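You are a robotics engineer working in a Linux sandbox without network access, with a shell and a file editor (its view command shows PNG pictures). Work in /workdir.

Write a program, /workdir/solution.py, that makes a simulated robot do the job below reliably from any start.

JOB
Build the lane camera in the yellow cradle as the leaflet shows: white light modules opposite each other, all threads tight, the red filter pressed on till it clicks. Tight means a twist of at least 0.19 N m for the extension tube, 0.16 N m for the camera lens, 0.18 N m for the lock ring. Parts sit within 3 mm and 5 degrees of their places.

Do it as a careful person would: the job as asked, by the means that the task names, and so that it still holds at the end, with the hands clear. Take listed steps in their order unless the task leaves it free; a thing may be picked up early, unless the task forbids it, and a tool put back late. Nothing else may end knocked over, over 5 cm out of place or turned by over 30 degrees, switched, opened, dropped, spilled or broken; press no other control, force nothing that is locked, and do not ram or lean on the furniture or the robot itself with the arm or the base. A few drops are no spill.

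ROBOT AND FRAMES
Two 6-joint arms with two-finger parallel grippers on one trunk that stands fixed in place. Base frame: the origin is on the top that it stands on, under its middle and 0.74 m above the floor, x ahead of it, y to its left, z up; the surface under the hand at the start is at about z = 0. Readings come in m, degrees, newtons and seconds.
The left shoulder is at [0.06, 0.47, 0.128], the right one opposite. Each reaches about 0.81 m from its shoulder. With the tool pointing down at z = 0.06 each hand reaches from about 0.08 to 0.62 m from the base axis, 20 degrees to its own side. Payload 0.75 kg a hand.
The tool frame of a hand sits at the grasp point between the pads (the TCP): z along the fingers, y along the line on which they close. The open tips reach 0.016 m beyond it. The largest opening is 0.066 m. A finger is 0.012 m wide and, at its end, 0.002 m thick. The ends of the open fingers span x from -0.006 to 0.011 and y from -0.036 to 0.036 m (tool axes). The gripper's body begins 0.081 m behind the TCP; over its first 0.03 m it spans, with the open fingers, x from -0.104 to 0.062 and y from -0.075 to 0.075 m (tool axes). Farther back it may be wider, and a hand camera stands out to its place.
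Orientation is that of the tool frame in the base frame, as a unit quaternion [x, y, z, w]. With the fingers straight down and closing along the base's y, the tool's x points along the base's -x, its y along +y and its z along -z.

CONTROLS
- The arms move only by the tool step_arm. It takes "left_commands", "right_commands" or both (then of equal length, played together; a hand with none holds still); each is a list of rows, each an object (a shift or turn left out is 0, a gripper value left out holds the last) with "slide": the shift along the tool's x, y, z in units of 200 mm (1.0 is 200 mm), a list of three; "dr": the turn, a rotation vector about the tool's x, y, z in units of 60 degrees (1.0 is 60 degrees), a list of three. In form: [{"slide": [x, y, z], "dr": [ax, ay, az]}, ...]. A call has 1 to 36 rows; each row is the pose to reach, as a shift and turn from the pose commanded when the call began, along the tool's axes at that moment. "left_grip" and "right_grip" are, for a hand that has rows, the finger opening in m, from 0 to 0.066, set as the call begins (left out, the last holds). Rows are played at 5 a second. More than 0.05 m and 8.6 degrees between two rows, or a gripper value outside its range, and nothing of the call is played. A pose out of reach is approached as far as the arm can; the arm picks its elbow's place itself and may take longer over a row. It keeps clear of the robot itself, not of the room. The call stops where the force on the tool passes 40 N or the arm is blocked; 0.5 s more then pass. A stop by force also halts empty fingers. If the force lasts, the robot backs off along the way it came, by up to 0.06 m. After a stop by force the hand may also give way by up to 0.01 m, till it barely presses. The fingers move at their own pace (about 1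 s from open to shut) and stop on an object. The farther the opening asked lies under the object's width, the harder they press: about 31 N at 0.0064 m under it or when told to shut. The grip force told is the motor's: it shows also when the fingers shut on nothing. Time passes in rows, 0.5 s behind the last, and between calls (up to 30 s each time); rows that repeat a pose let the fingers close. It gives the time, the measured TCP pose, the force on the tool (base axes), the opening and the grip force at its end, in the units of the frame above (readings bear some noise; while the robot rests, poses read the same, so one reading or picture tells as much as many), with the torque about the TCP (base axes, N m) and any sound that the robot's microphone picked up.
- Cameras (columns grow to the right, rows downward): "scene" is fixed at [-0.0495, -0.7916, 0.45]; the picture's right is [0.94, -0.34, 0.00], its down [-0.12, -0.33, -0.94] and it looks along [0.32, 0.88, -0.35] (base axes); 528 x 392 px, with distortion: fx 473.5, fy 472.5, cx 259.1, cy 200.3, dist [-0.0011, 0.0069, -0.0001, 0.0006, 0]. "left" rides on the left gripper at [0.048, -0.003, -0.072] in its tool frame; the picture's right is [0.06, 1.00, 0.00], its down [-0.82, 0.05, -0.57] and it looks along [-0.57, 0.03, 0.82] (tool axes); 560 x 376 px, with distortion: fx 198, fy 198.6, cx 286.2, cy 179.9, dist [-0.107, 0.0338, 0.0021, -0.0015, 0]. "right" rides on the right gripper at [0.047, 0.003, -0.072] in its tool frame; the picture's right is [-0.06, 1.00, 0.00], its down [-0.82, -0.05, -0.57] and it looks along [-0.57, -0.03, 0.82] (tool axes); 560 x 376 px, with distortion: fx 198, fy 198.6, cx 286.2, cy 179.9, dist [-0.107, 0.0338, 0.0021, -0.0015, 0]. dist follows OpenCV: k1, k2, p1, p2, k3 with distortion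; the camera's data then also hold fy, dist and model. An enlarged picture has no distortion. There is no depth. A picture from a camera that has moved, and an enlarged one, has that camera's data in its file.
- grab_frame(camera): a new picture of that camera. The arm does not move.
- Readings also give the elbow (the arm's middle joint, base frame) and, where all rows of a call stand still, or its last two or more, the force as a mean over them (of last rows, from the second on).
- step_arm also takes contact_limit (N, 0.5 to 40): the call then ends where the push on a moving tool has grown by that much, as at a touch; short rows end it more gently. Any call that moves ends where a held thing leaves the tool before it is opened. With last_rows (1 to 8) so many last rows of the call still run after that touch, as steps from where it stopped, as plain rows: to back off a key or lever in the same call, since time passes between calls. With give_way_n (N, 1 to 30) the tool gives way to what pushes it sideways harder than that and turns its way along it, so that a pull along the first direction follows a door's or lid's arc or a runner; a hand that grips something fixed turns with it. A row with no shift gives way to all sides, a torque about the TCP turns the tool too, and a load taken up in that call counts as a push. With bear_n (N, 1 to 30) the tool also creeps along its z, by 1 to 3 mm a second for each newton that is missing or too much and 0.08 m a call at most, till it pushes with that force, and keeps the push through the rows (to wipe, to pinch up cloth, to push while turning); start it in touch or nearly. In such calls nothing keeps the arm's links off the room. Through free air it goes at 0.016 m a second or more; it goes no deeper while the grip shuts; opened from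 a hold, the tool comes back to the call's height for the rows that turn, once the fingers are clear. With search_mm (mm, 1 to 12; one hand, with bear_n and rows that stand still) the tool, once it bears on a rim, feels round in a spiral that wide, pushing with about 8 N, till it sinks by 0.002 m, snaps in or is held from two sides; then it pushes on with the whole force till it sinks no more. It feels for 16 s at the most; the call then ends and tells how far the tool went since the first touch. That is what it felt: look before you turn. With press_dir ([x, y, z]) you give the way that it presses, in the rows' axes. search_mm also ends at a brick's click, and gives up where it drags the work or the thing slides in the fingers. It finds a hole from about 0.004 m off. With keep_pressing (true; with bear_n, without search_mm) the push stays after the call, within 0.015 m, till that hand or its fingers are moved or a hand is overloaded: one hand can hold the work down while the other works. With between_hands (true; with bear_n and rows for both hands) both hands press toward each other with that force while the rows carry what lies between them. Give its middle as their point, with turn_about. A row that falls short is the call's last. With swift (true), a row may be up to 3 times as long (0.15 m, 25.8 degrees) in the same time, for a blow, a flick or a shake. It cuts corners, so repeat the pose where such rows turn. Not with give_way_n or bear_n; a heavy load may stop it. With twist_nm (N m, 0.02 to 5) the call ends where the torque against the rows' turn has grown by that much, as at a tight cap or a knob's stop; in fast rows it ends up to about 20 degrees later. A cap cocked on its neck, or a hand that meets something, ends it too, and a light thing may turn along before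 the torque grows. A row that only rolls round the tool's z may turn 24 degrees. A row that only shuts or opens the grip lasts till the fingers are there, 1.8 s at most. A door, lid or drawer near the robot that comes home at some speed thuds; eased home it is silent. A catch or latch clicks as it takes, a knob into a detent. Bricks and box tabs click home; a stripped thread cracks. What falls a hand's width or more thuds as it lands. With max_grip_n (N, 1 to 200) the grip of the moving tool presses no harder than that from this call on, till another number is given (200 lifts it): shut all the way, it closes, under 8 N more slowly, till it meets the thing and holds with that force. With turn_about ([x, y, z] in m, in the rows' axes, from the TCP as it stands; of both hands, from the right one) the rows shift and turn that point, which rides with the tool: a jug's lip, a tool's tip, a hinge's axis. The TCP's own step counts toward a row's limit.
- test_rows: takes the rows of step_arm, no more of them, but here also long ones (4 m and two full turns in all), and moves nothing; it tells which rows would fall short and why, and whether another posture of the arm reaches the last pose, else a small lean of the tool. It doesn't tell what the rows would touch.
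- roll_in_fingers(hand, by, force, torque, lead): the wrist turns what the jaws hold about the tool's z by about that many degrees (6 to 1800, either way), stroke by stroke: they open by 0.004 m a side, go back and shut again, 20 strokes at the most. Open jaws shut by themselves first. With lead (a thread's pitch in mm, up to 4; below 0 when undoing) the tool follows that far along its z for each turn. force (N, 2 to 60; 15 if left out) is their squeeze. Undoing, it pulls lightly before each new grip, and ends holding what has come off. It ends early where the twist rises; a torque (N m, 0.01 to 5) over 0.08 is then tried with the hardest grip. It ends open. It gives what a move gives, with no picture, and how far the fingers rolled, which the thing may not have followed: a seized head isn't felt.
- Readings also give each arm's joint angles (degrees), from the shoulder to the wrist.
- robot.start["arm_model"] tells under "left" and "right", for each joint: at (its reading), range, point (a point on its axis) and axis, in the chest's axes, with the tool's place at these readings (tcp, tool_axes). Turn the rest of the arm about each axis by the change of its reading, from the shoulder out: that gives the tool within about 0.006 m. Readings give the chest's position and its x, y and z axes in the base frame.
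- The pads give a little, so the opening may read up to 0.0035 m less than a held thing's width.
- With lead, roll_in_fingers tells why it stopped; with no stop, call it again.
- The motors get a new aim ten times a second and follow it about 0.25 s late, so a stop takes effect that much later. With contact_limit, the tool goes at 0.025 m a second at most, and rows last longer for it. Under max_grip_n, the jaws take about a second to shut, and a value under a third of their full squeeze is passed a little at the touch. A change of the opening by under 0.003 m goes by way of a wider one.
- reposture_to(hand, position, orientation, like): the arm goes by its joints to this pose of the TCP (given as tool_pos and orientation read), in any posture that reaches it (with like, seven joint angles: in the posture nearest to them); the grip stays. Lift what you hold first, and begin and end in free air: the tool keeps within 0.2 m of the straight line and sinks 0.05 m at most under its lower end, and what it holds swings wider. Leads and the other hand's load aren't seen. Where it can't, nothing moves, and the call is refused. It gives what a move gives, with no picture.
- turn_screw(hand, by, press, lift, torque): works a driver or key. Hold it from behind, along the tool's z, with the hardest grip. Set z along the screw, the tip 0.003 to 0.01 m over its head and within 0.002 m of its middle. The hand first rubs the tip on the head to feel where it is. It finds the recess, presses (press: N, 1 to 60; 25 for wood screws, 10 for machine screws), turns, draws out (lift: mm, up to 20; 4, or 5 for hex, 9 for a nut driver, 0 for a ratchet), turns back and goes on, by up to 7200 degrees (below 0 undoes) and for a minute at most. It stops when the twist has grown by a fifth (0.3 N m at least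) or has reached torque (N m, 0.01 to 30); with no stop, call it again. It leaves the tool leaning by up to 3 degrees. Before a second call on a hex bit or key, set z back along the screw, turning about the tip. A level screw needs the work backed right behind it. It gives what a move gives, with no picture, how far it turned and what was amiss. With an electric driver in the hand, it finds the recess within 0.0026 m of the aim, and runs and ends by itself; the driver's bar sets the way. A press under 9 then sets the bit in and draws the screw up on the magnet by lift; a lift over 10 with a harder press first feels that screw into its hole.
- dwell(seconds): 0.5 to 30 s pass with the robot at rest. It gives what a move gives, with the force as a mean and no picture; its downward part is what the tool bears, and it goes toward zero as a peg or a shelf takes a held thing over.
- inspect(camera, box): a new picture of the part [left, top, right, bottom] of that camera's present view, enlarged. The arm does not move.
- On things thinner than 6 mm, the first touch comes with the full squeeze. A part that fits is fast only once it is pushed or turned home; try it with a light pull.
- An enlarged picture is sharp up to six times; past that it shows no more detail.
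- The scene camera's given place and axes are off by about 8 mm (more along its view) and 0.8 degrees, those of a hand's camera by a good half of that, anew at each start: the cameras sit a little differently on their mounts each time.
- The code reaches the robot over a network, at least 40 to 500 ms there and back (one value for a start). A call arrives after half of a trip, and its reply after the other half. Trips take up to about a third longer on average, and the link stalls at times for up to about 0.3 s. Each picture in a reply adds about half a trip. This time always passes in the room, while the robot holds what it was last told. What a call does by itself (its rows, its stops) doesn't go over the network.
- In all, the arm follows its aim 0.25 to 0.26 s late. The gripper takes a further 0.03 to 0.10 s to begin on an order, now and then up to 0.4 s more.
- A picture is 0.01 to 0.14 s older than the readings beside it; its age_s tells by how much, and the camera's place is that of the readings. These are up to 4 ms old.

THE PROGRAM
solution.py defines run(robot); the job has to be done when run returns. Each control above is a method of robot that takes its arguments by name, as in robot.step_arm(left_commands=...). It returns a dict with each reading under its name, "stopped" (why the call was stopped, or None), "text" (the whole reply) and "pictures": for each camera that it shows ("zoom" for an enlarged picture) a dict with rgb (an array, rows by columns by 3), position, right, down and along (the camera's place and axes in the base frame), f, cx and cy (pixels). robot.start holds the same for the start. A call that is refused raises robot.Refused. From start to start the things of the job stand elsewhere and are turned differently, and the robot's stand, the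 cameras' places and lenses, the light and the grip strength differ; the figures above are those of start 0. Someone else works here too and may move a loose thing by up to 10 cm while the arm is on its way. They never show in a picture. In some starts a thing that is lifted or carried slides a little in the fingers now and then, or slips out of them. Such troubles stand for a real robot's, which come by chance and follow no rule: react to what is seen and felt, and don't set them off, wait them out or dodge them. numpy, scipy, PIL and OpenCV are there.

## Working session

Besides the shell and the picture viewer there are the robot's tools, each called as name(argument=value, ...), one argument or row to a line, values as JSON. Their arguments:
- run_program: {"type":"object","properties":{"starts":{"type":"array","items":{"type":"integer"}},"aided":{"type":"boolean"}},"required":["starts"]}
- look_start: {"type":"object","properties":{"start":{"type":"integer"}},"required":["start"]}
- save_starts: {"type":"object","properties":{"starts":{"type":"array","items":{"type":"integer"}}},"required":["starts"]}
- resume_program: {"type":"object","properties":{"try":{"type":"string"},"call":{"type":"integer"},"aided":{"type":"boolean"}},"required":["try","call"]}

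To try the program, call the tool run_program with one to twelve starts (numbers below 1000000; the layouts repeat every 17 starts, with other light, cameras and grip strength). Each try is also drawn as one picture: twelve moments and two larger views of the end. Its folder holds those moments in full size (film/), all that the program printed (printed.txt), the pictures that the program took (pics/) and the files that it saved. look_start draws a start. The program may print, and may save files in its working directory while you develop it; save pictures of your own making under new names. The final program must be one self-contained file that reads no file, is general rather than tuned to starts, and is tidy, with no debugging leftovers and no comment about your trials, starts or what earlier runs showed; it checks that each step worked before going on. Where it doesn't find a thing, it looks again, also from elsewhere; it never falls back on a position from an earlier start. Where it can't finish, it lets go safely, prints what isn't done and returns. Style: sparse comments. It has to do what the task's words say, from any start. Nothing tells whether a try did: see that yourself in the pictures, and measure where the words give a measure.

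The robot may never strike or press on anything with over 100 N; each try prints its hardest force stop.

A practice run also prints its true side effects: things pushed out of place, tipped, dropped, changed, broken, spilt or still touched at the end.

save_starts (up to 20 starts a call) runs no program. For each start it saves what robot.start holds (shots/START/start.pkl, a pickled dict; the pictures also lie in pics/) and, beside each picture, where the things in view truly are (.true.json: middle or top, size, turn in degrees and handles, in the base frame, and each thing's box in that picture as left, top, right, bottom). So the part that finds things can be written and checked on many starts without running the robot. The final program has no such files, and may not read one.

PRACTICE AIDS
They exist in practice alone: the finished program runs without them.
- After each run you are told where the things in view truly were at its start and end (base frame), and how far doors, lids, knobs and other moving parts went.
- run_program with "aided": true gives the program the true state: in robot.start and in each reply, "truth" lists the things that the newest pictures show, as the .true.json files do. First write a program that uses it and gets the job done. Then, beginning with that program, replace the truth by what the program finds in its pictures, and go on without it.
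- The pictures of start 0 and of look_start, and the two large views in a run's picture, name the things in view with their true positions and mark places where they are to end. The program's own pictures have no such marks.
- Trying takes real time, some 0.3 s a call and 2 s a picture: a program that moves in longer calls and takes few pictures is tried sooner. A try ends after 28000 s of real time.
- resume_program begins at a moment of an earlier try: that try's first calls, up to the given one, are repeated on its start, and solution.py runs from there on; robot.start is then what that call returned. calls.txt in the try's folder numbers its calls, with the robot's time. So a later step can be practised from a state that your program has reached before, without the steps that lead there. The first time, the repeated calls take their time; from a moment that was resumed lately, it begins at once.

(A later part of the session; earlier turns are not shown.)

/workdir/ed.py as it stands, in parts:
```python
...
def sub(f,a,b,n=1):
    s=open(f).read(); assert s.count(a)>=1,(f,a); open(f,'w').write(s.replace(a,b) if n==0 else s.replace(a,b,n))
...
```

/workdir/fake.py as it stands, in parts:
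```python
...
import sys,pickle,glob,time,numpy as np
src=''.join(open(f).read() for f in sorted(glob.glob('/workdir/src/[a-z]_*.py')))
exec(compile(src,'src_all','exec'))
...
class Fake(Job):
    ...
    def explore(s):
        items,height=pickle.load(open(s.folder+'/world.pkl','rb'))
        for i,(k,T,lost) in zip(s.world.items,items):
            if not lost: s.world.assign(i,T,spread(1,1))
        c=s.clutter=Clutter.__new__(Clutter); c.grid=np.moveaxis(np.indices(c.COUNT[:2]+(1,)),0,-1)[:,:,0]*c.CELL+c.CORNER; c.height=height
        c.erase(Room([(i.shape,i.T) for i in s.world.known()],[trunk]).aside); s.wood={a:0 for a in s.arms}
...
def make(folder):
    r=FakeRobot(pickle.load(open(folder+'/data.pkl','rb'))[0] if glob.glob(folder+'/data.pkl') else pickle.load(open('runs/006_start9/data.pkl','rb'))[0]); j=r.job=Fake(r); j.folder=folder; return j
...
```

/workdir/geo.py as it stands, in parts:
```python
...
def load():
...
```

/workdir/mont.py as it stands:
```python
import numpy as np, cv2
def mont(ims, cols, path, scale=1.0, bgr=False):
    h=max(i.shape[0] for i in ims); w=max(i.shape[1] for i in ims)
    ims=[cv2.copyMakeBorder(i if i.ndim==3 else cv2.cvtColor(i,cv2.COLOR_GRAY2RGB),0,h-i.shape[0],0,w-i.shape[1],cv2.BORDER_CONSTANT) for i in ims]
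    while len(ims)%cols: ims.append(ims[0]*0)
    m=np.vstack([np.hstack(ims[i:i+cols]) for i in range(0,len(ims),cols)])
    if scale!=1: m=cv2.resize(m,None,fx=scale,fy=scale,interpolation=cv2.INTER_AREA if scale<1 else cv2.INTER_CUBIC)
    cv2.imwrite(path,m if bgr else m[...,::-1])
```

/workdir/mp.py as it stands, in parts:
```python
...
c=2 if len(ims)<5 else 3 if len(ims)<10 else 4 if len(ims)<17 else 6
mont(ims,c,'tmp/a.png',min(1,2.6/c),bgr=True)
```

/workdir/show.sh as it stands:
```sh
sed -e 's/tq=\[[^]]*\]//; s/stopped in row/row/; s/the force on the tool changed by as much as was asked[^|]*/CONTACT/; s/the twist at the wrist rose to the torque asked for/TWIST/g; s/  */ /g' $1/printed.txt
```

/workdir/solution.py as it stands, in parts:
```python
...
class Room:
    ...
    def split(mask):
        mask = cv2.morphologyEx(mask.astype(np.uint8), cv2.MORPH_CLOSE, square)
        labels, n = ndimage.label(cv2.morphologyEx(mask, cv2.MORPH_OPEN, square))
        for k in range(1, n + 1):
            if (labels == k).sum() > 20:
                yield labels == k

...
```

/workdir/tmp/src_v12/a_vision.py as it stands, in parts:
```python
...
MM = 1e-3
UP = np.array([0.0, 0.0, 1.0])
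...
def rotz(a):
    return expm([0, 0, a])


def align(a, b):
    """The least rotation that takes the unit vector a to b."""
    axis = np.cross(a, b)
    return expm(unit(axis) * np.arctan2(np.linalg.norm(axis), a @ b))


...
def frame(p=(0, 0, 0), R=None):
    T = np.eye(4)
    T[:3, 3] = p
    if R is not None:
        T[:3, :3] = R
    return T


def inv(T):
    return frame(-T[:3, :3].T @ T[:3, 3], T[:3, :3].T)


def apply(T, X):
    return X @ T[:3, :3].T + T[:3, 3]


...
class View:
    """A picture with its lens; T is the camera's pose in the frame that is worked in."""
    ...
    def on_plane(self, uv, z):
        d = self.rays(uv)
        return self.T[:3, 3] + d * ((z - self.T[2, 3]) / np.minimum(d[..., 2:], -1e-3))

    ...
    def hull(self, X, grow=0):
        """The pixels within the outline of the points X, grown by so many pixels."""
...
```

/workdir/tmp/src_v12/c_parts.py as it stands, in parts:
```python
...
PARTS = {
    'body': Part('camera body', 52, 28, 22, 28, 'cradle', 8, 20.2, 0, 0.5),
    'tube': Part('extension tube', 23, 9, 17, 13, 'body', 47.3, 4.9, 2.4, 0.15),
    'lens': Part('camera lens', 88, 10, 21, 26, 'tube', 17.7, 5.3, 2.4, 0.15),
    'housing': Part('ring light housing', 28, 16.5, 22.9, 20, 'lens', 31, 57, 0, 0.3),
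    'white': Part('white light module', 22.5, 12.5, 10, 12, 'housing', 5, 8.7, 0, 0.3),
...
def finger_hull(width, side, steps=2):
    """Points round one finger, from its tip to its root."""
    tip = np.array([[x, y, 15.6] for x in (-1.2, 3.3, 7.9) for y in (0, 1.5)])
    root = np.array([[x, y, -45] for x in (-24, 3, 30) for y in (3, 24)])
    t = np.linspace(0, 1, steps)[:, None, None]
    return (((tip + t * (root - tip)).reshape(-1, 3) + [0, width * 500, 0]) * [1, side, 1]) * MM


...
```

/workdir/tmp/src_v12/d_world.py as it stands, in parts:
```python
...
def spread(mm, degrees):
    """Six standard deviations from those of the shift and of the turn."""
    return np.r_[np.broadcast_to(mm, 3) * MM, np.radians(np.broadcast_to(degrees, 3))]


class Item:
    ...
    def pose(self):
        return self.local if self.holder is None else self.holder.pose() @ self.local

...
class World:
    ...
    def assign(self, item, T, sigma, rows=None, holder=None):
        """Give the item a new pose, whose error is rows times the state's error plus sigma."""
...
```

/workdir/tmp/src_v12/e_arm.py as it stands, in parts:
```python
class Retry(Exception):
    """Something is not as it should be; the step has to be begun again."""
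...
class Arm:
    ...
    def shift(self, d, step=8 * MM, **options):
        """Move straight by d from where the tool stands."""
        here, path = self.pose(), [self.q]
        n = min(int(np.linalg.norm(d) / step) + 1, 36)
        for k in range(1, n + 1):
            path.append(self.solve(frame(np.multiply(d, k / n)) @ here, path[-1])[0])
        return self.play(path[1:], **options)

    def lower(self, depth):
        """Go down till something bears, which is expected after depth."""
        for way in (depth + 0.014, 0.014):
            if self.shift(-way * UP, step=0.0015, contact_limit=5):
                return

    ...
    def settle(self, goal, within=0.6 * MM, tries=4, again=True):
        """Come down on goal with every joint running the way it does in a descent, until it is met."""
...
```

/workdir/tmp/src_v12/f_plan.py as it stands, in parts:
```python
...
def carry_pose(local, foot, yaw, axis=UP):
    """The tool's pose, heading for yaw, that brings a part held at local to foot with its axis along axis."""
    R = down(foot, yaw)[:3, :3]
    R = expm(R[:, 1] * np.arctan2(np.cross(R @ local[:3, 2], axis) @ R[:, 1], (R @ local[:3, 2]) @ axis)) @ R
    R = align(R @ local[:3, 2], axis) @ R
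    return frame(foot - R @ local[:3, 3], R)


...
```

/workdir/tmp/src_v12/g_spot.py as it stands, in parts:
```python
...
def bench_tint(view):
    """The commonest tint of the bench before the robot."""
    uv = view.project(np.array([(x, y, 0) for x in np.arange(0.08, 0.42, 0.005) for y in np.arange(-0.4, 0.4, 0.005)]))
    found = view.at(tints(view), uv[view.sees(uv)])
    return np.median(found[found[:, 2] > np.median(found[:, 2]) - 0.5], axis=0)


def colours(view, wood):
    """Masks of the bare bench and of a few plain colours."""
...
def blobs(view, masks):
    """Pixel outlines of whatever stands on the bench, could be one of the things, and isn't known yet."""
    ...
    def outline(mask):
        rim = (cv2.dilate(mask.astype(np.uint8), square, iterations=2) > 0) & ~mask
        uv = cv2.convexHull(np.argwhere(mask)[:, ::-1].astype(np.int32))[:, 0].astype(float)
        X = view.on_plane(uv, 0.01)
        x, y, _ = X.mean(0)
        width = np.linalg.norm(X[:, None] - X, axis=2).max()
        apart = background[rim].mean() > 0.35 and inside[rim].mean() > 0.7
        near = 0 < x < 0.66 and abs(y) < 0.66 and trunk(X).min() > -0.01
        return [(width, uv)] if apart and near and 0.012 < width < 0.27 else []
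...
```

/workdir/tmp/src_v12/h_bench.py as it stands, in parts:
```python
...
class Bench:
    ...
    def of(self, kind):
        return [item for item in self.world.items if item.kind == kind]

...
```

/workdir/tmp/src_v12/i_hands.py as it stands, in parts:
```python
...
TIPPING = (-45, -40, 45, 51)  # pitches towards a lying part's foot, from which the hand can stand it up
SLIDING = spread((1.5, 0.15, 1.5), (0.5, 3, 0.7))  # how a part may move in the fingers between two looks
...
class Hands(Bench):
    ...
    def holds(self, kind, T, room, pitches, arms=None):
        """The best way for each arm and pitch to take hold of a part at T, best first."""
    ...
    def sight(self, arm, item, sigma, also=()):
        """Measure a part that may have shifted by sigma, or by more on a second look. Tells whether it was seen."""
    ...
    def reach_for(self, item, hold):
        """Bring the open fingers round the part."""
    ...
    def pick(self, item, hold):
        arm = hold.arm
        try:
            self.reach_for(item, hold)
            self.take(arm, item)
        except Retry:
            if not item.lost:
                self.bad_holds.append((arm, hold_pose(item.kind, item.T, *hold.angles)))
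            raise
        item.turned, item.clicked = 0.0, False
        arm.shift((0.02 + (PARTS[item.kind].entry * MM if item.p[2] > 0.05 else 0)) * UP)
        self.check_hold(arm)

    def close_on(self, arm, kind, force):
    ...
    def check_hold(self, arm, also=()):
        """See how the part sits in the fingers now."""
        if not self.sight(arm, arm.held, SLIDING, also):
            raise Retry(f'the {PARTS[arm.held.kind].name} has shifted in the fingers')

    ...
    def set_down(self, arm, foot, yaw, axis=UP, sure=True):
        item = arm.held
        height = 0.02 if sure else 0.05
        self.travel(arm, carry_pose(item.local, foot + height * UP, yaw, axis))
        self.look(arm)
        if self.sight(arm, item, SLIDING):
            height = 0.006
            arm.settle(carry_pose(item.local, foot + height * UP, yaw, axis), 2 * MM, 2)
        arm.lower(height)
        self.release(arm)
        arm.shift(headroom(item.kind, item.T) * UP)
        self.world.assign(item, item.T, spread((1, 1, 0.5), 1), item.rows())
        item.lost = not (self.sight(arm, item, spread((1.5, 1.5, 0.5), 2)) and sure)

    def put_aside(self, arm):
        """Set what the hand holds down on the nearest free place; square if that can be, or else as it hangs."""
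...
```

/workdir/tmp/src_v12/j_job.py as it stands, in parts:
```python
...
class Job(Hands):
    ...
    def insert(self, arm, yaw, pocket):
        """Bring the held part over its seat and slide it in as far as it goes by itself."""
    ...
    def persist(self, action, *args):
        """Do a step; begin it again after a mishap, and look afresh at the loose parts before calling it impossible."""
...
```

```bash
cd /workdir && grep -n "^class View" -A62 solution.py; grep -n "    def look" -A32 solution.py | head -60; grep -n "def resting" -A12 solution.py; python3 - <<'E'
import pickle,numpy as np
for w in open('tmp/worlds').read().split():
    items,h=pickle.load(open(w+'/world.pkl','rb'))
    for k,T,lost in items:
        if k=='lens' and abs(T[2,2])<.7: print(w,np.round(T[:3,3],3),np.round(T[:3,2],2))
E
```

```text
71:class View:
72-    """A picture with its lens; T is the camera's pose in the frame that is worked in."""
73-
74-    def __init__(self, pic):
75-        self.rgb = pic['rgb']
76-        self.h, self.w = self.rgb.shape[:2]
77-        self.f = np.array([pic['f'], pic.get('fy', pic['f'])])
78-        self.c = np.array([pic['cx'], pic['cy']])
79-        self.dist = np.array(pic.get('dist', np.zeros(5)), float)
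80-        axes = np.array([pic['right'], pic['down'], pic['along']]).T
81-        self.read = frame(pic['position'], Rot.from_matrix(axes).as_matrix())
82-        self.T = self.read.copy()
83-        self.img = cv2.GaussianBlur(np.sqrt(self.rgb.astype(np.float32) + 8), (0, 0), 0.7)
84-        self.clear, self.fields = np.ones((self.h, self.w), bool), {}
85-        self.tool, self.jaws = np.eye(4), 0.0
86-
87-    def project(self, X):
88-        c = (X - self.T[:3, 3]) @ self.T[:3, :3]
89-        z = np.maximum(c[..., 2], 1e-3)
90-        x, y = c[..., 0] / z, c[..., 1] / z
91-        k1, k2, p1, p2, _ = self.dist
92-        if k1:
93-            r2 = np.minimum(x * x + y * y, 9)
94-            g = 1 + k1 * r2 + k2 * r2 * r2
95-            x, y = (x * g + 2 * p1 * x * y + p2 * (r2 + 2 * x * x), y * g + p1 * (r2 + 2 * y * y) + 2 * p2 * x * y)
96-        return np.stack([x, y], -1) * self.f + self.c
97-
98-    def rays(self, uv):
99-        uv = np.asarray(uv, float)
100-        K = np.array([[self.f[0], 0, self.c[0]], [0, self.f[1], self.c[1]], [0, 0, 1]])
101-        stop = (cv2.TERM_CRITERIA_COUNT, 30, 0)
102-        n = cv2.undistortPointsIter(uv.reshape(-1, 1, 2), K, self.dist, None, None, stop).reshape(-1, 2)
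103-        return (unit(np.c_[n, np.ones(len(n))]) @ self.T[:3, :3].T).reshape(uv.shape[:-1] + (3,))
104-
105-    def on_plane(self, uv, z):
106-        d = self.rays(uv)
107-        return self.T[:3, 3] + d * ((z - self.T[2, 3]) / np.minimum(d[..., 2:], -1e-3))
108-
109-    def sees(self, uv, X=None):
110-        """Which pixels are in the picture and off the fingers; these don't hide points X that lie between them."""
111-        between = X is not None and np.abs(apply(inv(self.T @ self.tool), X)[:, 1]) < self.jaws / 2 - 3 * MM
112-        return ((uv > 2) & (uv < [self.w - 3, self.h - 3])).all(-1) & (self.at(self.clear, uv) | between)
113-
114-    def at(self, img, uv):
115-        return img[np.clip(uv[..., 1] + 0.5, 0, self.h - 1).astype(int), np.clip(uv[..., 0] + 0.5, 0, self.w - 1).astype(int)]
116-
117-    def hull(self, X, grow=0):
118-        """The pixels within the outline of the points X, grown by so many pixels."""
119-        mask = np.zeros((self.h, self.w), np.uint8)
120-        if ((X - self.T[:3, 3]) @ self.T[:3, 2]).min() > 0.005:
121-            corners = cv2.convexHull(np.round(self.project(X)).clip(-5000, 5000).astype(np.int32))
122-            cv2.fillConvexPoly(mask, corners, 1)
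123-            cv2.polylines(mask, [corners], True, 1, 2 * int(grow) + 1)
124-        return mask > 0
125-
126-    def sample(self, img, uv):
127-        flat = uv.reshape(-1, 2).astype(np.float32)
128-        n = len(flat)
129-        flat = np.pad(flat, ((0, -n % 256), (0, 0))).reshape(-1, 256, 2)
130-        out = cv2.remap(img, flat, None, cv2.INTER_LINEAR, borderMode=cv2.BORDER_REPLICATE)
131-        return out.reshape((-1,) + img.shape[2:])[:n].reshape(uv.shape[:-1] + img.shape[2:])
132-
133-    def scale(self, X):
857:    def look(self, points=None, margin=0.0):
858-        """A picture, enlarged round the points if any are given, with the fingers masked out."""
859-        box = None
860-        if points is not None:
861-            self.whole.T = self.camera()
862-            uv = self.whole.project(points)
863-            size = np.array([self.whole.w, self.whole.h])
864-            half = size / 2 * np.clip(((np.ptp(uv, axis=0) + 24 + 2 * margin * self.whole.scale(points.mean(0))) / size).max(), 1 / 5, 1)
865-            middle = np.clip((uv.min(0) + uv.max(0)) / 2, half, size - half)
866-            box = np.r_[middle - half, middle + half] if half[0] < 0.4 * size[0] else None
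867-        view = self.picture(box)
868-        view.tool, view.jaws = inv(self.mount()), self.width
869-        for side in (-1, 1):
870-            view.clear &= ~view.hull(apply(self.pose(), finger_hull(self.width, side, 5)), view.f[0] / 120 + 1)
871-        return view
872-
873-    def find_fingers(self, need):
874-        """Learn where the camera sits on the hand from the finger edges at several openings, if these match."""
875-        shots = []
876-        for width in (0.055, 0.03, 0.012):
877-            self.grip(width, 2)
878-            shots.append((self.picture([180, 95, 392, 237]), finger_edges(self.width)))
879-        T, eye = self.pose(), self.camera()
880-        for view, _ in shots:
881-            view.T = eye
882-        S = self.world.doubt(self, shots[0][0], T, self.rows())[1]
883-        starts = [frame(k * (T - eye)[:3, 3]) @ T for k in np.arange(-0.24, 0.25, 0.03)]
884-        fits = [fit(*shots[0], search(*shots[0], [start], 0.016)[1], T, S)[0] for start in starts]
885-        best = max(fits, key=lambda found: sum(search(*shot, [found], 0)[0] for shot in shots))
886-        self.calibrated = np.mean([fit(*shot, best, T, S)[2] for shot in shots]) > need
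887-        for view, edges in shots if self.calibrated else ():
888-            view.T = self.camera()
889-            self.world.measure(self, view, edges, self.pose(), self.rows(), start=view.T @ inv(eye) @ best)
--
1313:    def look(self, arm, items=(), margin=0.0):
1314-        view = arm.look(np.vstack([item.points() for item in items]) if items else None, margin)
1315-        return view, self.learn(arm, view, items)
1316-
1317-    def find_at(self, arm, item, poses, sigma, base, need=SEEN):
1318-        """Look for the item at a few poses on base, and take the first unless another matches much better."""
1319-        view = arm.look(np.vstack([base.points()] + [apply(T, item.shape.points) for T in poses]))
1320-
1321-        def match(T):
1322-            self.world.assign(item, T, sigma, lever(T[:3, 3] - base.p) @ base.rows())
1323-            return self.world.see(arm, view, item, need=np.inf)
1324-        best = max(poses, key=lambda T: match(T) + 0.1 * (T is poses[0]))
1325-        item.lost = match(best) < need or self.learn(arm, view, [item, base])[item] < SEEN
1326-        return not item.lost
1327-
1328-    def covered(self, view):
1329-        """Masks of the pixels that known holders and other known things cover."""
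1330-        masks = {name: np.zeros((view.h, view.w), bool) for name in ('plate', 'part')}
1331-        for item in self.world.known():
1332-            masks['plate' if 'holder' in item.kind else 'part'] |= view.hull(item.points(), 3 * MM * view.scale(item.p) + 1)
1333-        return masks
1334-
1335-    def flat(self, kind, p, without=None):
1336-        """Whether a thing at p has the bench to itself: off the holders and the cradle, and after a fall off all else."""
1337-        fallen = self.clutter is not None
1338-        near = [i for i in self.world.known() if i is not without and (fallen or i.kind not in PARTS)]
904:def resting(kind, p, axis):
905-    """The pose of a part that rests on the bench at p with its axis up, down or level."""
906-    part = PARTS[kind]
907-    if abs(axis[2]) < 0.7:
908-        return frame(p + (part.half * UP - part.waist * axis) * MM, align(UP, axis))
909-    return frame(p) if axis[2] > 0 else frame(p + part.height * MM * UP, expm([np.pi, 0, 0]))
910-
911-
912-def hold_pose(kind, T, yaw, pitch=0.0, lean=0.0):
913-    """The tool's pose round a part that rests at T; yaw is rounded to what the part allows."""
914-    part = PARTS[kind]
915-    if lying(T):
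916-        R = expm(lean * T[:3, 2]) @ down(UP, yaw + wrap(bearing(T[:3, 2]) - yaw, np.pi), pitch)[:3, :3]
runs/019_start20 [0.206 0.411 0.018] [ 0.74 -0.67  0.06]
runs/019_start31 [0.455 0.247 0.022] [ 0.87 -0.49 -0.04]
runs/019_start32 [0.425 0.237 0.025] [ 0.33 -0.94 -0.1 ]
runs/019_start33 [0.411 0.311 0.022] [ 0.99  0.14 -0.08]
runs/020_start32 [0.424 0.237 0.025] [ 0.33 -0.94 -0.1 ]
runs/020_start37 [0.204 0.419 0.017] [ 0.78 -0.63  0.04]
runs/022_start105 [0.204 0.413 0.015] [ 0.75 -0.66  0.06]
runs/023_start122 [0.205 0.411 0.017] [ 0.75 -0.66  0.06]
runs/023_start133 [0.454 0.246 0.025] [ 0.88 -0.48 -0.05]
runs/023_start135 [0.411 0.311 0.023] [ 0.99  0.14 -0.04]
```

```bash
cd /workdir && export OMP_NUM_THREADS=1 OPENBLAS_NUM_THREADS=1 && cat > tmp/back.py <<'E'
import sys; sys.path.insert(0,'/workdir')
from fake import *
import fake
j=make('runs/020_start32'); j.explore()
for k in ('body','tube'): j.persist(j.fit_part,k)
lens=j.of('lens')[0]
for p,h in [((-0.055,0.105),-60),((-0.05,0.2),-90),((-0.05,0.25),30),((-0.03,-0.15),90),((-0.04,-0.25),0),((-0.02,0.12),90)]:
    ax=rotz(np.radians(h))[:,0]; T=frame(np.r_[p,.02]-.044*ax,align(UP,ax)); j.world.assign(lens,T,spread(1,1))
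    room=j.room([lens])
    for pit in (TIPPING,(0,20,-20,35,-35,50)):
        print(p,h,[(round(x.cost,1),x.arm.side,np.degrees(x.angles).round()) for x in j.holds('lens',T,room,pit)][:3])
print(np.degrees(j.arms[0].chain.range))
E
python3 tmp/back.py
cat > tmp/backv.py <<'E'
import sys; sys.path.insert(0,'/workdir')
import glob,json
src=''.join(open(f).read() for f in sorted(glob.glob('/workdir/src/[a-z]_*.py'))).replace('near = 0 < x','near = -0.1 < x')
exec(src)
from mont import mont
d='runs/028_start270/pics/'
def load(n):
    j=json.load(open(d+n+'.json')); j['rgb']=cv2.imread(d+n+'.png')[...,::-1].copy(); return View(j)
wood=bench_tint(load('012_left'))
ims=[]
for f in sorted(glob.glob(d+'*_left.png'))+sorted(glob.glob(d+'*_right.png')):
    n=f.split('/')[-1][:-4]
    if not 280<int(n[:3])<460: continue
    v=load(n); side=n.split('_')[1]
    if side=='right': wood=bench_tint(load('058_right'))
    mount=frame([0.048,-0.003 if side=='left' else .003,-0.072],Rot.from_matrix(np.array([[0.06 if side=='left' else -.06,1,0],[-.82,.05 if side=='left' else -.05,-.57],[-.57,.03 if side=='left' else -.03,.82]]).T).as_matrix())
    for s in(-1,1): v.clear&=~v.hull(apply(v.T@inv(mount),finger_hull(.066,s,5)),6)
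    m=colours(v,wood); m['part']=m['plate']=np.zeros_like(m['bare'])
    bl=[uv for uv in blobs(v,m) if v.on_plane(uv,.01).mean(0)[0]<0.02]
    if bl:
        im=v.rgb.copy()
        for uv in bl:
            X=v.on_plane(uv,.01); print(n,X.mean(0).round(3),np.ptp(X,axis=0).round(3)); cv2.polylines(im,[uv.astype(np.int32)],True,(255,0,255),2)
        cv2.putText(im,n,(5,25),0,1,(255,255,0),2); ims.append(im[...,::-1].copy())
mont(ims[:12],3,'tmp/a.png',.8,bgr=True)
E
python3 tmp/backv.py
```

```text
(-0.055, 0.105) -60 []
(-0.055, 0.105) -60 [(np.float64(1.0), 'left', array([-60.,  20., -16.])), (np.float64(1.1), 'left', array([120.,   0.,   8.])), (np.float64(1.3), 'left', array([120., -20.,   0.]))]
(-0.05, 0.2) -90 [(np.float64(2.9), 'left', array([90., 45., 16.])), (np.float64(4.4), 'left', array([90., 51., 23.]))]
(-0.05, 0.2) -90 [(np.float64(0.1), 'left', array([-90.,   0.,   0.])), (np.float64(0.4), 'left', array([-90., -20.,   0.])), (np.float64(0.4), 'left', array([-90.,  20.,  -8.]))]
(-0.05, 0.25) 30 [(np.float64(4.7), 'left', array([ 30., -40.,  16.])), (np.float64(5.2), 'left', array([210.,  45.,  16.])), (np.float64(6.5), 'left', array([210.,  51.,  16.]))]
(-0.05, 0.25) 30 [(np.float64(0.1), 'left', array([210.,   0.,   0.])), (np.float64(0.3), 'left', array([210., -20.,   0.])), (np.float64(0.5), 'left', array([210.,  20.,  -8.]))]
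(-0.03, -0.15) 90 []
(-0.03, -0.15) 90 [(np.float64(0.4), 'right', array([90.,  0.,  0.])), (np.float64(0.4), 'right', array([90., 20.,  8.])), (np.float64(1.6), 'right', array([270., -20.,   0.]))]
(-0.04, -0.25) 0 [(np.float64(2.8), 'right', array([  0., -40.,  -8.])), (np.float64(3.4), 'right', array([180.,  45.,  -8.])), (np.float64(4.1), 'right', array([  0., -45.,   0.]))]
(-0.04, -0.25) 0 [(np.float64(0.2), 'right', array([180.,   0.,   0.])), (np.float64(0.5), 'right', array([180., -20.,   0.])), (np.float64(1.0), 'right', array([180.,  20.,   0.]))]
(-0.02, 0.12) 90 [(np.float64(7.0), 'left', array([ 90., -40., -16.])), (np.float64(7.9), 'left', array([270.,  45., -16.])), (np.float64(10.4), 'left', array([270.,  51., -23.]))]
(-0.02, 0.12) 90 [(np.float64(1.6), 'left', array([ 90., -20.,   0.])), (np.float64(3.3), 'left', array([270.,  20.,  23.])), (np.float64(3.5), 'left', array([270.,  35.,  -8.]))]
[[-175.  175.]
 [-104.   70.]
 [   2.  178.]
 [-175.  175.]
 [-105.  126.]
 [-175.  175.]]
283_left [-0.041  0.122  0.01 ] [0.075 0.042 0.   ]
287_left [-0.056  0.112  0.01 ] [0.09  0.076 0.   ]
290_left [-0.036  0.102  0.01 ] [0.089 0.079 0.   ]
296_left [-0.028  0.11   0.01 ] [0.097 0.079 0.   ]
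305_left [-0.024  0.107  0.01 ] [0.107 0.079 0.   ]
354_left [-0.03   0.115  0.01 ] [0.095 0.094 0.   ]
361_left [-0.027  0.113  0.01 ] [0.085 0.086 0.   ]
366_left [-0.035  0.096  0.01 ] [0.081 0.074 0.   ]
369_left [-0.034  0.104  0.01 ] [0.091 0.082 0.   ]
374_left [-0.035  0.114  0.01 ] [0.102 0.077 0.   ]
376_left [-0.027  0.122  0.01 ] [0.098 0.09  0.   ]
382_left [-0.026  0.114  0.01 ] [0.104 0.079 0.   ]
429_left [-0.019  0.113  0.01 ] [0.096 0.099 0.   ]
435_left [-0.029  0.107  0.01 ] [0.086 0.089 0.   ]
441_left [-0.036  0.103  0.01 ] [0.09  0.081 0.   ]
446_left [-0.03  0.11  0.01] [0.103 0.076 0.   ]
448_left [-0.034  0.124  0.01 ] [0.1   0.088 0.   ]
454_left [-0.037  0.115  0.01 ] [0.101 0.06  0.   ]
309_right [-0.     0.014  0.01 ] [0.182 0.203 0.   ]
386_right [0.019 0.044 0.01 ] [0.131 0.173 0.   ]
391_right [ 0.017 -0.064  0.01 ] [0.05  0.032 0.   ]
```

View /workdir/tmp/a.png

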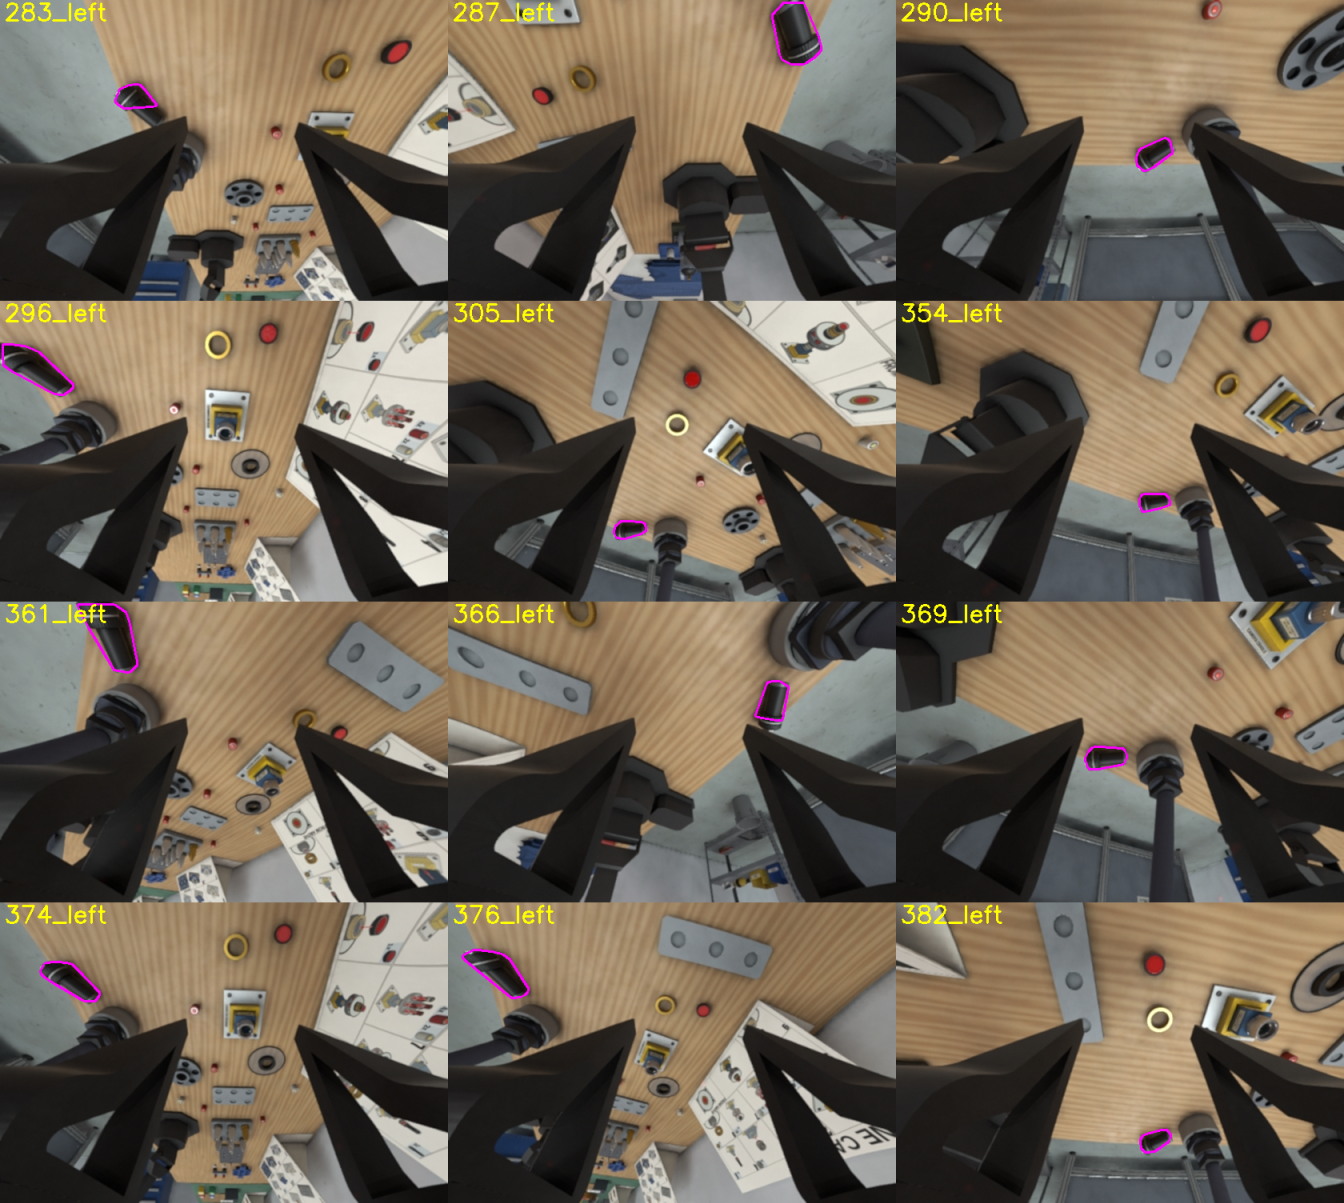

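```bash
cd /workdir && grep -H "shifted in the fingers" runs/*/printed.txt | sed 's/printed.txt//' | tail -40; echo; for f in $(grep -l "shifted in the fingers" runs/02*/log.txt 2>/dev/null | tail -12); do echo "== $f"; grep -B7 -m2 "shifted in the fingers" $f | cut -c1-170; done | head -150; grep -n "def pick" src/*.py
```

```text
runs/018_start9/:Trying again: the red light module has shifted in the fingers
runs/019_start28/:Trying again: the ring light housing has shifted in the fingers
runs/020_start47/:Trying again: the red light module has shifted in the fingers
runs/020_start47/:Trying again: the red light module has shifted in the fingers
runs/022_start108/:Trying again: the camera body has shifted in the fingers
runs/025_start214/:Trying again: the camera lens has shifted in the fingers
runs/026_start250/:Trying again: the camera lens has shifted in the fingers
runs/028_start270/:Trying again: the camera lens has shifted in the fingers

== runs/020_start47/log.txt
  look 111 r red 0.50 [-0.1 -0.1  0.1  0.2 -0.1]  TRUE [0.032, -0.212] z0.0 yaw5 tilt180
    settle x1 [ 0.3 -0.5 -1.2 -0.  -0.1 -0.5]
  look 112 r red 0.50 [ 0.3  0.7  0.1  0.1 -0. ]  TRUE [0.032, -0.212] z0.0 yaw5 tilt180
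    settle x1 [-0.4  0.2  0.2  0.1  0.1  0.2]
    c359 t=709 {'max_grip_n': 200, 'right_grip': 0.0} F=[-1.1, -0.3, 4.7] Tz=0.01 w=0.0184 g=27.0 j6=8.5  
  look 113 r red 0.42 [ 0.  0.  0. -0.  0.]  TRUE [0.033, -0.212] z0.019 yaw5 tilt180
  look 114 r red 0.40 [ 0.  0.  0. -0.  0.]  TRUE [0.033, -0.212] z0.019 yaw5 tilt180
!!!! pick Retry('the red light module has shifted in the fingers')
--
  look 132 r red 0.50 [-0.1  0.2  0.1  0.2 -0. ]  TRUE [0.098, -0.136] z0.0 yaw5 tilt179
    settle x1 [-0.8 -0.7  0.7 -0.1  0.1  0.1]
  look 133 r red 0.50 [-0.  -0.1  0.   0.1 -0. ]  TRUE [0.098, -0.136] z0.0 yaw5 tilt179
    settle x4 [-0.2  1.   0.5  0.1 -0.1  0.1]
    c400 t=782 {'max_grip_n': 200, 'right_grip': 0.0} F=[0.0, 0.4, 4.4] Tz=0.01 w=0.0181 g=27.2 j6=-4.0  
  look 134 r red 0.38 [ 0.  0.  0.  0. -0.]  TRUE [0.099, -0.137] z0.019 yaw6 tilt179
  look 135 r red 0.41 [ 0.  0.  0.  0. -0.]  TRUE [0.099, -0.136] z0.019 yaw6 tilt179
!!!! pick Retry('the red light module has shifted in the fingers')
== runs/022_start108/log.txt
  look 112 l body 0.85 [ 0.1 -0.3  0.  -0.1  0. ]  TRUE [0.215, 0.107] z0.0 yaw-89 tilt0
    settle x1 [ 0.9  0.7 -0.9  0.  -0.3 -0.3]
  look 113 l body 0.82 [-0.1  0.1  0.  -0.1  0.1]  TRUE [0.215, 0.107] z0.0 yaw-89 tilt0
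    settle x1 [-0.1 -0.4  0.5  0.3 -0.   0.3]
    c288 t=387 {'max_grip_n': 200, 'left_grip': 0.0} F=[-0.2, -0.9, 4.3] Tz=-0.01 w=0.0434 g=32.9 j6=-23.9  
  look 114 l body 0.30 [0. 0. 0. 0. 0.]  TRUE [0.216, 0.11] z0.0 yaw-88 tilt0
  look 115 l body 0.37 [0. 0. 0. 0. 0.]  TRUE [0.216, 0.11] z0.0 yaw-88 tilt0
!!!! pick Retry('the camera body has shifted in the fingers')
== runs/025_start214/log.txt
  look 67 l lens 0.89 [-0.2 -0.2  0.1  0.  -0. ]  TRUE [0.123, 0.338] z0.0 yaw-85 tilt0
    settle x1 [-0.1 -0.3 -0.1  0.1 -0.1 -0.1]
  look 68 l lens 0.88 [ 0.1 -0.3  0.1  0.   0. ]  TRUE [0.123, 0.338] z0.0 yaw-85 tilt0
    settle x2 [-0.3  0.3 -0.1  0.1  0.3  0.3]
    c203 t=398 {'max_grip_n': 200, 'left_grip': 0.0} F=[0.0, -1.1, 2.2] Tz=0.03 w=0.0407 g=33.0 j6=-1.5  
  look 69 l lens 0.00 [0. 0. 0. 0. 0.]  TRUE [0.123, 0.339] z0.019 yaw-85 tilt0
  look 70 l lens 0.00 [0. 0. 0. 0. 0.]  TRUE [0.123, 0.339] z0.02 yaw-85 tilt0
!!!! pick Retry('the camera lens has shifted in the fingers')
== runs/026_start250/log.txt
    misfit [ 3.9 13.6  0.9]
  look 66 l lens 0.40 [ 0.  0. -0. -0.  0.]; tube 0.49 [ 0.2  0.  -0.   0.   0. ]; cradle 0.98; body 0.76  TRUE [0.313, 0.03] z0.077 yaw-71 tilt1
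  look 67 l lens 0.44 [-0.  0.  0. -0. -0.]; tube 0.61 [ 0.1 -0.  -0.   0.  -0. ]; cradle 0.97; body 0.62  TRUE [0.313, 0.03] z0.078 yaw-71 tilt1
    misfit [ 3.4 13.6  1. ]
    misfit [ 3.4 13.6  1. ]
  look 68 l lens 0.42 [ 0. -0. -0. -0.  0.]; tube 0.00 [ 0. -0.  0. -0.  0.]; cradle 0.98; body 0.77  TRUE [0.313, 0.03] z0.078 yaw-71 tilt1
  look 69 l lens 0.43 [-0.  0.  0. -0. -0.]; tube 0.00 [-0. -0.  0. -0. -0.]; cradle 0.96; body 0.62  TRUE [0.313, 0.03] z0.077 yaw-71 tilt1
!!!! insert Retry('the camera lens has shifted in the fingers')
src/i_hands.py:113:    def pick(self, item, hold):
```

```bash
cd /workdir && export OMP_NUM_THREADS=1 OPENBLAS_NUM_THREADS=1 && cat > e32.py <<'E'
exec(open('ed.py').read())
import glob
f=[f for f in glob.glob('src/*.py') if 'near = 0 < x' in open(f).read()][0]
sub(f,'near = 0 < x < 0.66','near = -0.08 < x < 0.66')
sub('src/i_hands.py','''        arm = hold.arm
        try:
            self.reach_for(item, hold)''','''        arm, on_bench = hold.arm, item.p[2] < 0.05
        try:
            self.reach_for(item, hold)''')
sub('src/i_hands.py','''        item.turned, item.clicked = 0.0, False
        arm.shift((0.02 + (PARTS[item.kind].entry * MM if item.p[2] > 0.05 else 0)) * UP)
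        self.check_hold(arm)
''','''        item.turned, item.clicked, grasp = 0.0, False, arm.pose()
        arm.shift((0.02 + (0 if on_bench else PARTS[item.kind].entry * MM)) * UP)
        if not self.sight(arm, item, SLIDING):
            if on_bench:
                self.bad_holds.append((arm, grasp))
                self.let_down(arm, 0.02, False)
            raise Retry(f'the {PARTS[item.kind].name} did not come up as it was held')
''')
sub('src/i_hands.py','''            arm.settle(carry_pose(item.local, foot + height * UP, yaw, axis), 2 * MM, 2)
        arm.lower(height)
''','''            arm.settle(carry_pose(item.local, foot + height * UP, yaw, axis), 2 * MM, 2)
        self.let_down(arm, height, sure)

    def let_down(self, arm, height, sure):
        """Lower the held part onto the bench and let go. It has to be sought unless its hold was sure."""
        item = arm.held
        arm.lower(height)
''')
E
python3 e32.py && diff -r tmp/src_v12 src; python3 - <<'E'
import glob,json,numpy as np
d='runs/028_start277/'
fs=sorted(glob.glob(d+'pics/*_zoom.json'),key=lambda f:int(f.split('/')[-1].split('_')[0]))
print(len(fs),json.load(open(fs[0])).keys())
for f in fs:
    j=json.load(open(f)); n=int(f.split('/')[-1].split('_')[0])
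    if n>480 and j['position'][2]<.16: print(n,np.round(j['position'],2),end='; ')
E
```

```text
diff -r tmp/src_v12/g_spot.py src/g_spot.py
51c51
<         near = 0 < x < 0.66 and abs(y) < 0.66 and trunk(X).min() > -0.01
---
>         near = -0.08 < x < 0.66 and abs(y) < 0.66 and trunk(X).min() > -0.01
diff -r tmp/src_v12/i_hands.py src/i_hands.py
114c114
<         arm = hold.arm
---
>         arm, on_bench = hold.arm, item.p[2] < 0.05
122,124c122,128
<         item.turned, item.clicked = 0.0, False
<         arm.shift((0.02 + (PARTS[item.kind].entry * MM if item.p[2] > 0.05 else 0)) * UP)
<         self.check_hold(arm)
---
>         item.turned, item.clicked, grasp = 0.0, False, arm.pose()
>         arm.shift((0.02 + (0 if on_bench else PARTS[item.kind].entry * MM)) * UP)
>         if not self.sight(arm, item, SLIDING):
>             if on_bench:
>                 self.bad_holds.append((arm, grasp))
>                 self.let_down(arm, 0.02, False)
>             raise Retry(f'the {PARTS[item.kind].name} did not come up as it was held')
149a154,158
>         self.let_down(arm, height, sure)
> 
>     def let_down(self, arm, height, sure):
>         """Lower the held part onto the bench and let go. It has to be sought unless its hold was sure."""
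>         item = arm.held
237 dict_keys(['position', 'right', 'down', 'along', 'f', 'cx', 'cy', 'age_s'])
484 [ 0.32 -0.35  0.12]; 557 [ 0.11 -0.16  0.12]; 563 [ 0.11 -0.16  0.12]; 571 [ 0.11 -0.16  0.16]; 573 [ 0.11 -0.16  0.12]; 575 [ 0.11 -0.16  0.11]; 582 [ 0.11 -0.16  0.12]; 656 [ 0.11 -0.16  0.12]; 662 [ 0.11 -0.16  0.13]; 670 [ 0.11 -0.16  0.16]; 672 [ 0.11 -0.16  0.12]; 674 [ 0.11 -0.16  0.11]; 679 [ 0.11 -0.16  0.12]; 737 [ 0.09 -0.32  0.15]; 739 [ 0.08 -0.32  0.12]; 741 [ 0.09 -0.32  0.11]; 747 [ 0.08 -0.32  0.12]; 771 [ 0.32 -0.24  0.15]; 773 [ 0.32 -0.23  0.12]; 775 [ 0.32 -0.23  0.11]; 782 [ 0.32 -0.23  0.12]; 803 [ 0.25 -0.37  0.13]; 805 [ 0.25 -0.37  0.12]; 812 [ 0.25 -0.37  0.13]; 815 [ 0.14 -0.06  0.13]; 820 [ 0.14 -0.06  0.14]; 825 [ 0.11 -0.02  0.15]; 828 [ 0.11 -0.02  0.13]; 830 [ 0.11 -0.02  0.11]; 834 [ 0.11 -0.02  0.12]; 857 [ 0.32 -0.14  0.14]; 859 [ 0.32 -0.14  0.11]; 861 [ 0.32 -0.14  0.1 ]; 868 [ 0.32 -0.14  0.11]; 886 [0.1  0.17 0.14]; 888 [0.09 0.17 0.11]; 890 [0.09 0.17 0.1 ]; 897 [0.09 0.17 0.11]; 969 [0.34 0.38 0.15]; 971 [0.34 0.38 0.12]; 973 [0.34 0.38 0.1 ]; 977 [0.34 0.38 0.12]; 
```

```bash
cd /workdir && grep -n "    def pose" -A8 solution.py; python3 - <<'E'
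import cv2,glob
from mont import mont
ims=[]
for f in sorted(glob.glob('runs/028_start277/pics/*.png')):
    n=f.split('/')[-1][:-4]; k=int(n.split('_')[0])
    if 476<=k<=735 and 'zoom' in n:
        im=cv2.imread(f); im=cv2.resize((255*(im/255.)**.7).astype('uint8'),(560,376)); cv2.putText(im,n,(5,35),0,1.4,(0,255,255),3); ims.append(im)
print(len(ims)); mont(ims[:80],9,'tmp/a.png',.38,bgr=True)
E
```

```text
553:    def pose(self):
554-        return self.local if self.holder is None else self.holder.pose() @ self.local
555-
556-    T = property(pose)
557-
558-    @property
559-    def p(self):
560-        return self.T[:3, 3]
561-
--
683:    def pose(self, q=None):
684-        T = self.chain.forward((self.q if q is None else q) + self.errors[:6])[0]
685-        return nudge(self.stand() @ T, self.errors[18:])
686-
687-    def mount(self):
688-        return nudge(self.nominal_mount, self.errors[12:18])
689-
690-    def camera(self):
691-        return self.pose() @ self.mount()
65
```

View /workdir/tmp/a.png

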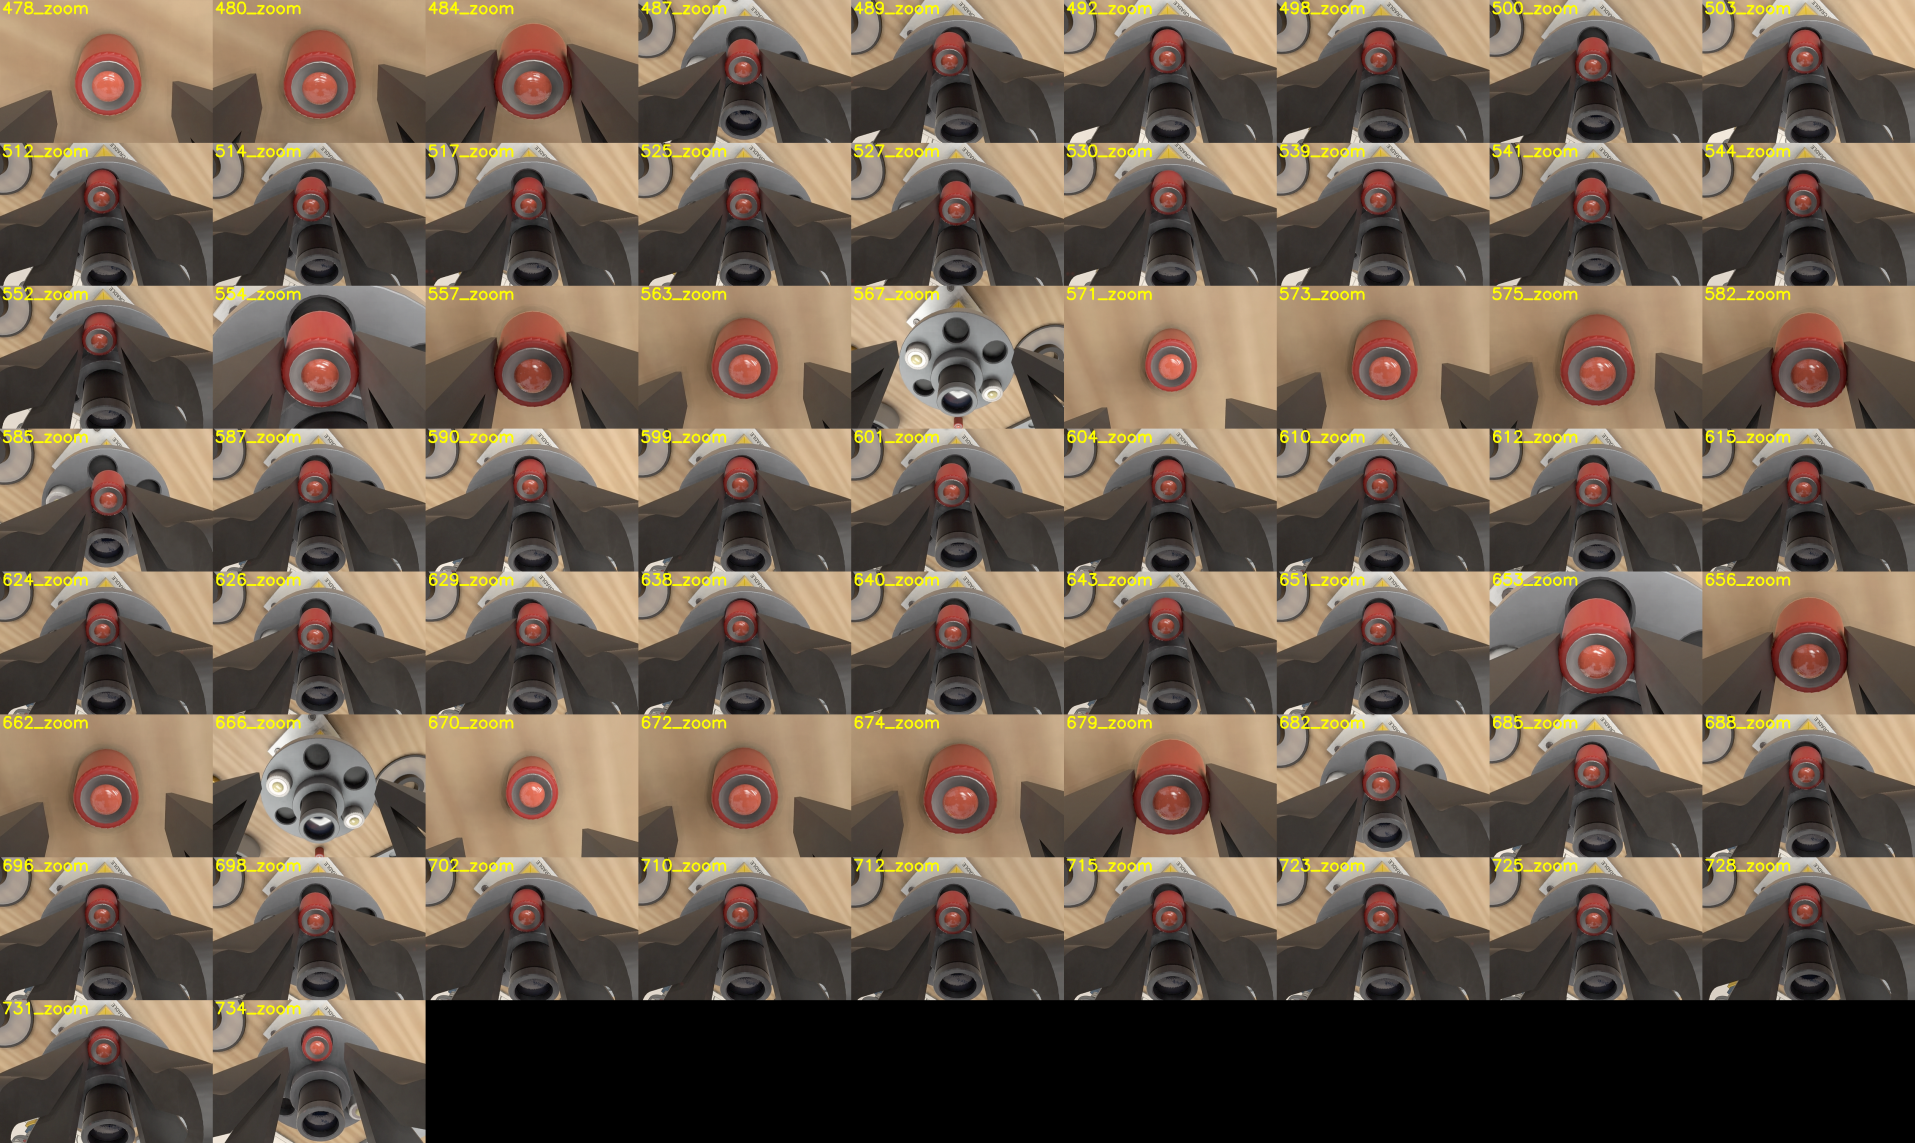

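```bash
cd /workdir && python3 - <<'E'
import cv2,glob,json,numpy as np
from mont import mont
ims=[]
d='runs/028_start277/pics/'
for k in [492,498,503,512,517,525,530,539,544,552,590,599,604,610,615,624,629,638,643,651,688,696,702,710,715,723,728,731,734]:
    j=json.load(open(d+f'{k}_zoom.json')); print(k,np.round(np.array(j['position'])*1e3,1),np.round(j['along'],3),round(j['f']))
for k in [492,498,512,525,539,552,599,696,723,728,731,734]:
    im=cv2.imread(d+f'{k}_zoom.png'); h,w=im.shape[:2]; im=im[:int(h*.62),int(w*.3):int(w*.7)]
    im=cv2.resize((255*(im/255.)**.6).astype('uint8'),(440,460),interpolation=cv2.INTER_CUBIC); cv2.putText(im,str(k),(5,35),0,1.2,(0,255,255),3); ims.append(im)
mont(ims,4,'tmp/a.png',1,bgr=True)
E
grep -n "" runs/028_start277/calls.txt | sed -n 1,3p
```

```text
492 [196.2 -22.9 220.2] [ 0.428  0.348 -0.834] 423
498 [197.6 -23.1 220.6] [ 0.428  0.347 -0.835] 420
503 [197.2 -24.5 219.9] [ 0.428  0.356 -0.83 ] 423
512 [197.  -23.9 218. ] [ 0.427  0.345 -0.836] 423
517 [198.8 -21.1 219.5] [ 0.429  0.353 -0.831] 413
525 [197.7 -21.  219.4] [ 0.431  0.357 -0.828] 415
530 [194.2 -24.7 219.2] [ 0.431  0.354 -0.83 ] 431
539 [197.7 -23.5 218. ] [ 0.425  0.346 -0.836] 419
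544 [198.1 -24.2 218.6] [ 0.428  0.353 -0.832] 417
552 [197.8 -24.7 216.3] [ 0.424  0.343 -0.838] 417
590 [200.8 -26.1 220.7] [ 0.404  0.386 -0.829] 417
599 [202.  -27.5 221.2] [ 0.4    0.38  -0.834] 420
604 [200.2 -25.9 220.9] [ 0.408  0.388 -0.826] 420
610 [201.1 -26.8 220.5] [ 0.404  0.381 -0.831] 419
615 [203.5 -26.9 222.4] [ 0.405  0.389 -0.827] 418
624 [201.7 -25.4 221.7] [ 0.41   0.378 -0.83 ] 417
629 [199.3 -24.6 222.7] [ 0.409  0.388 -0.826] 424
638 [201.4 -27.1 220.1] [ 0.406  0.384 -0.829] 422
643 [200.3 -29.3 221.2] [ 0.406  0.385 -0.829] 428
651 [203.  -25.3 222.6] [ 0.404  0.374 -0.835] 418
688 [201.4 -27.4 223.5] [ 0.404  0.389 -0.828] 428
696 [202.4 -27.3 221.1] [ 0.4    0.384 -0.832] 420
702 [202.8 -28.4 220.8] [ 0.402  0.389 -0.829] 424
710 [202.3 -26.9 222.3] [ 0.394  0.374 -0.84 ] 424
715 [202.5 -24.8 221.9] [ 0.397  0.384 -0.834] 418
723 [202.3 -27.5 220.2] [ 0.403  0.403 -0.822] 422
728 [204.5 -23.7 222. ] [ 0.374  0.35  -0.859] 412
731 [203.8 -24.9 213. ] [ 0.376  0.367 -0.851] 400
734 [203.7 -25.8 235.7] [ 0.375  0.367 -0.851] 443
1:1 3.4 s step_arm
2:2 6.8 s step_arm
3:3 8.0 s step_arm
```

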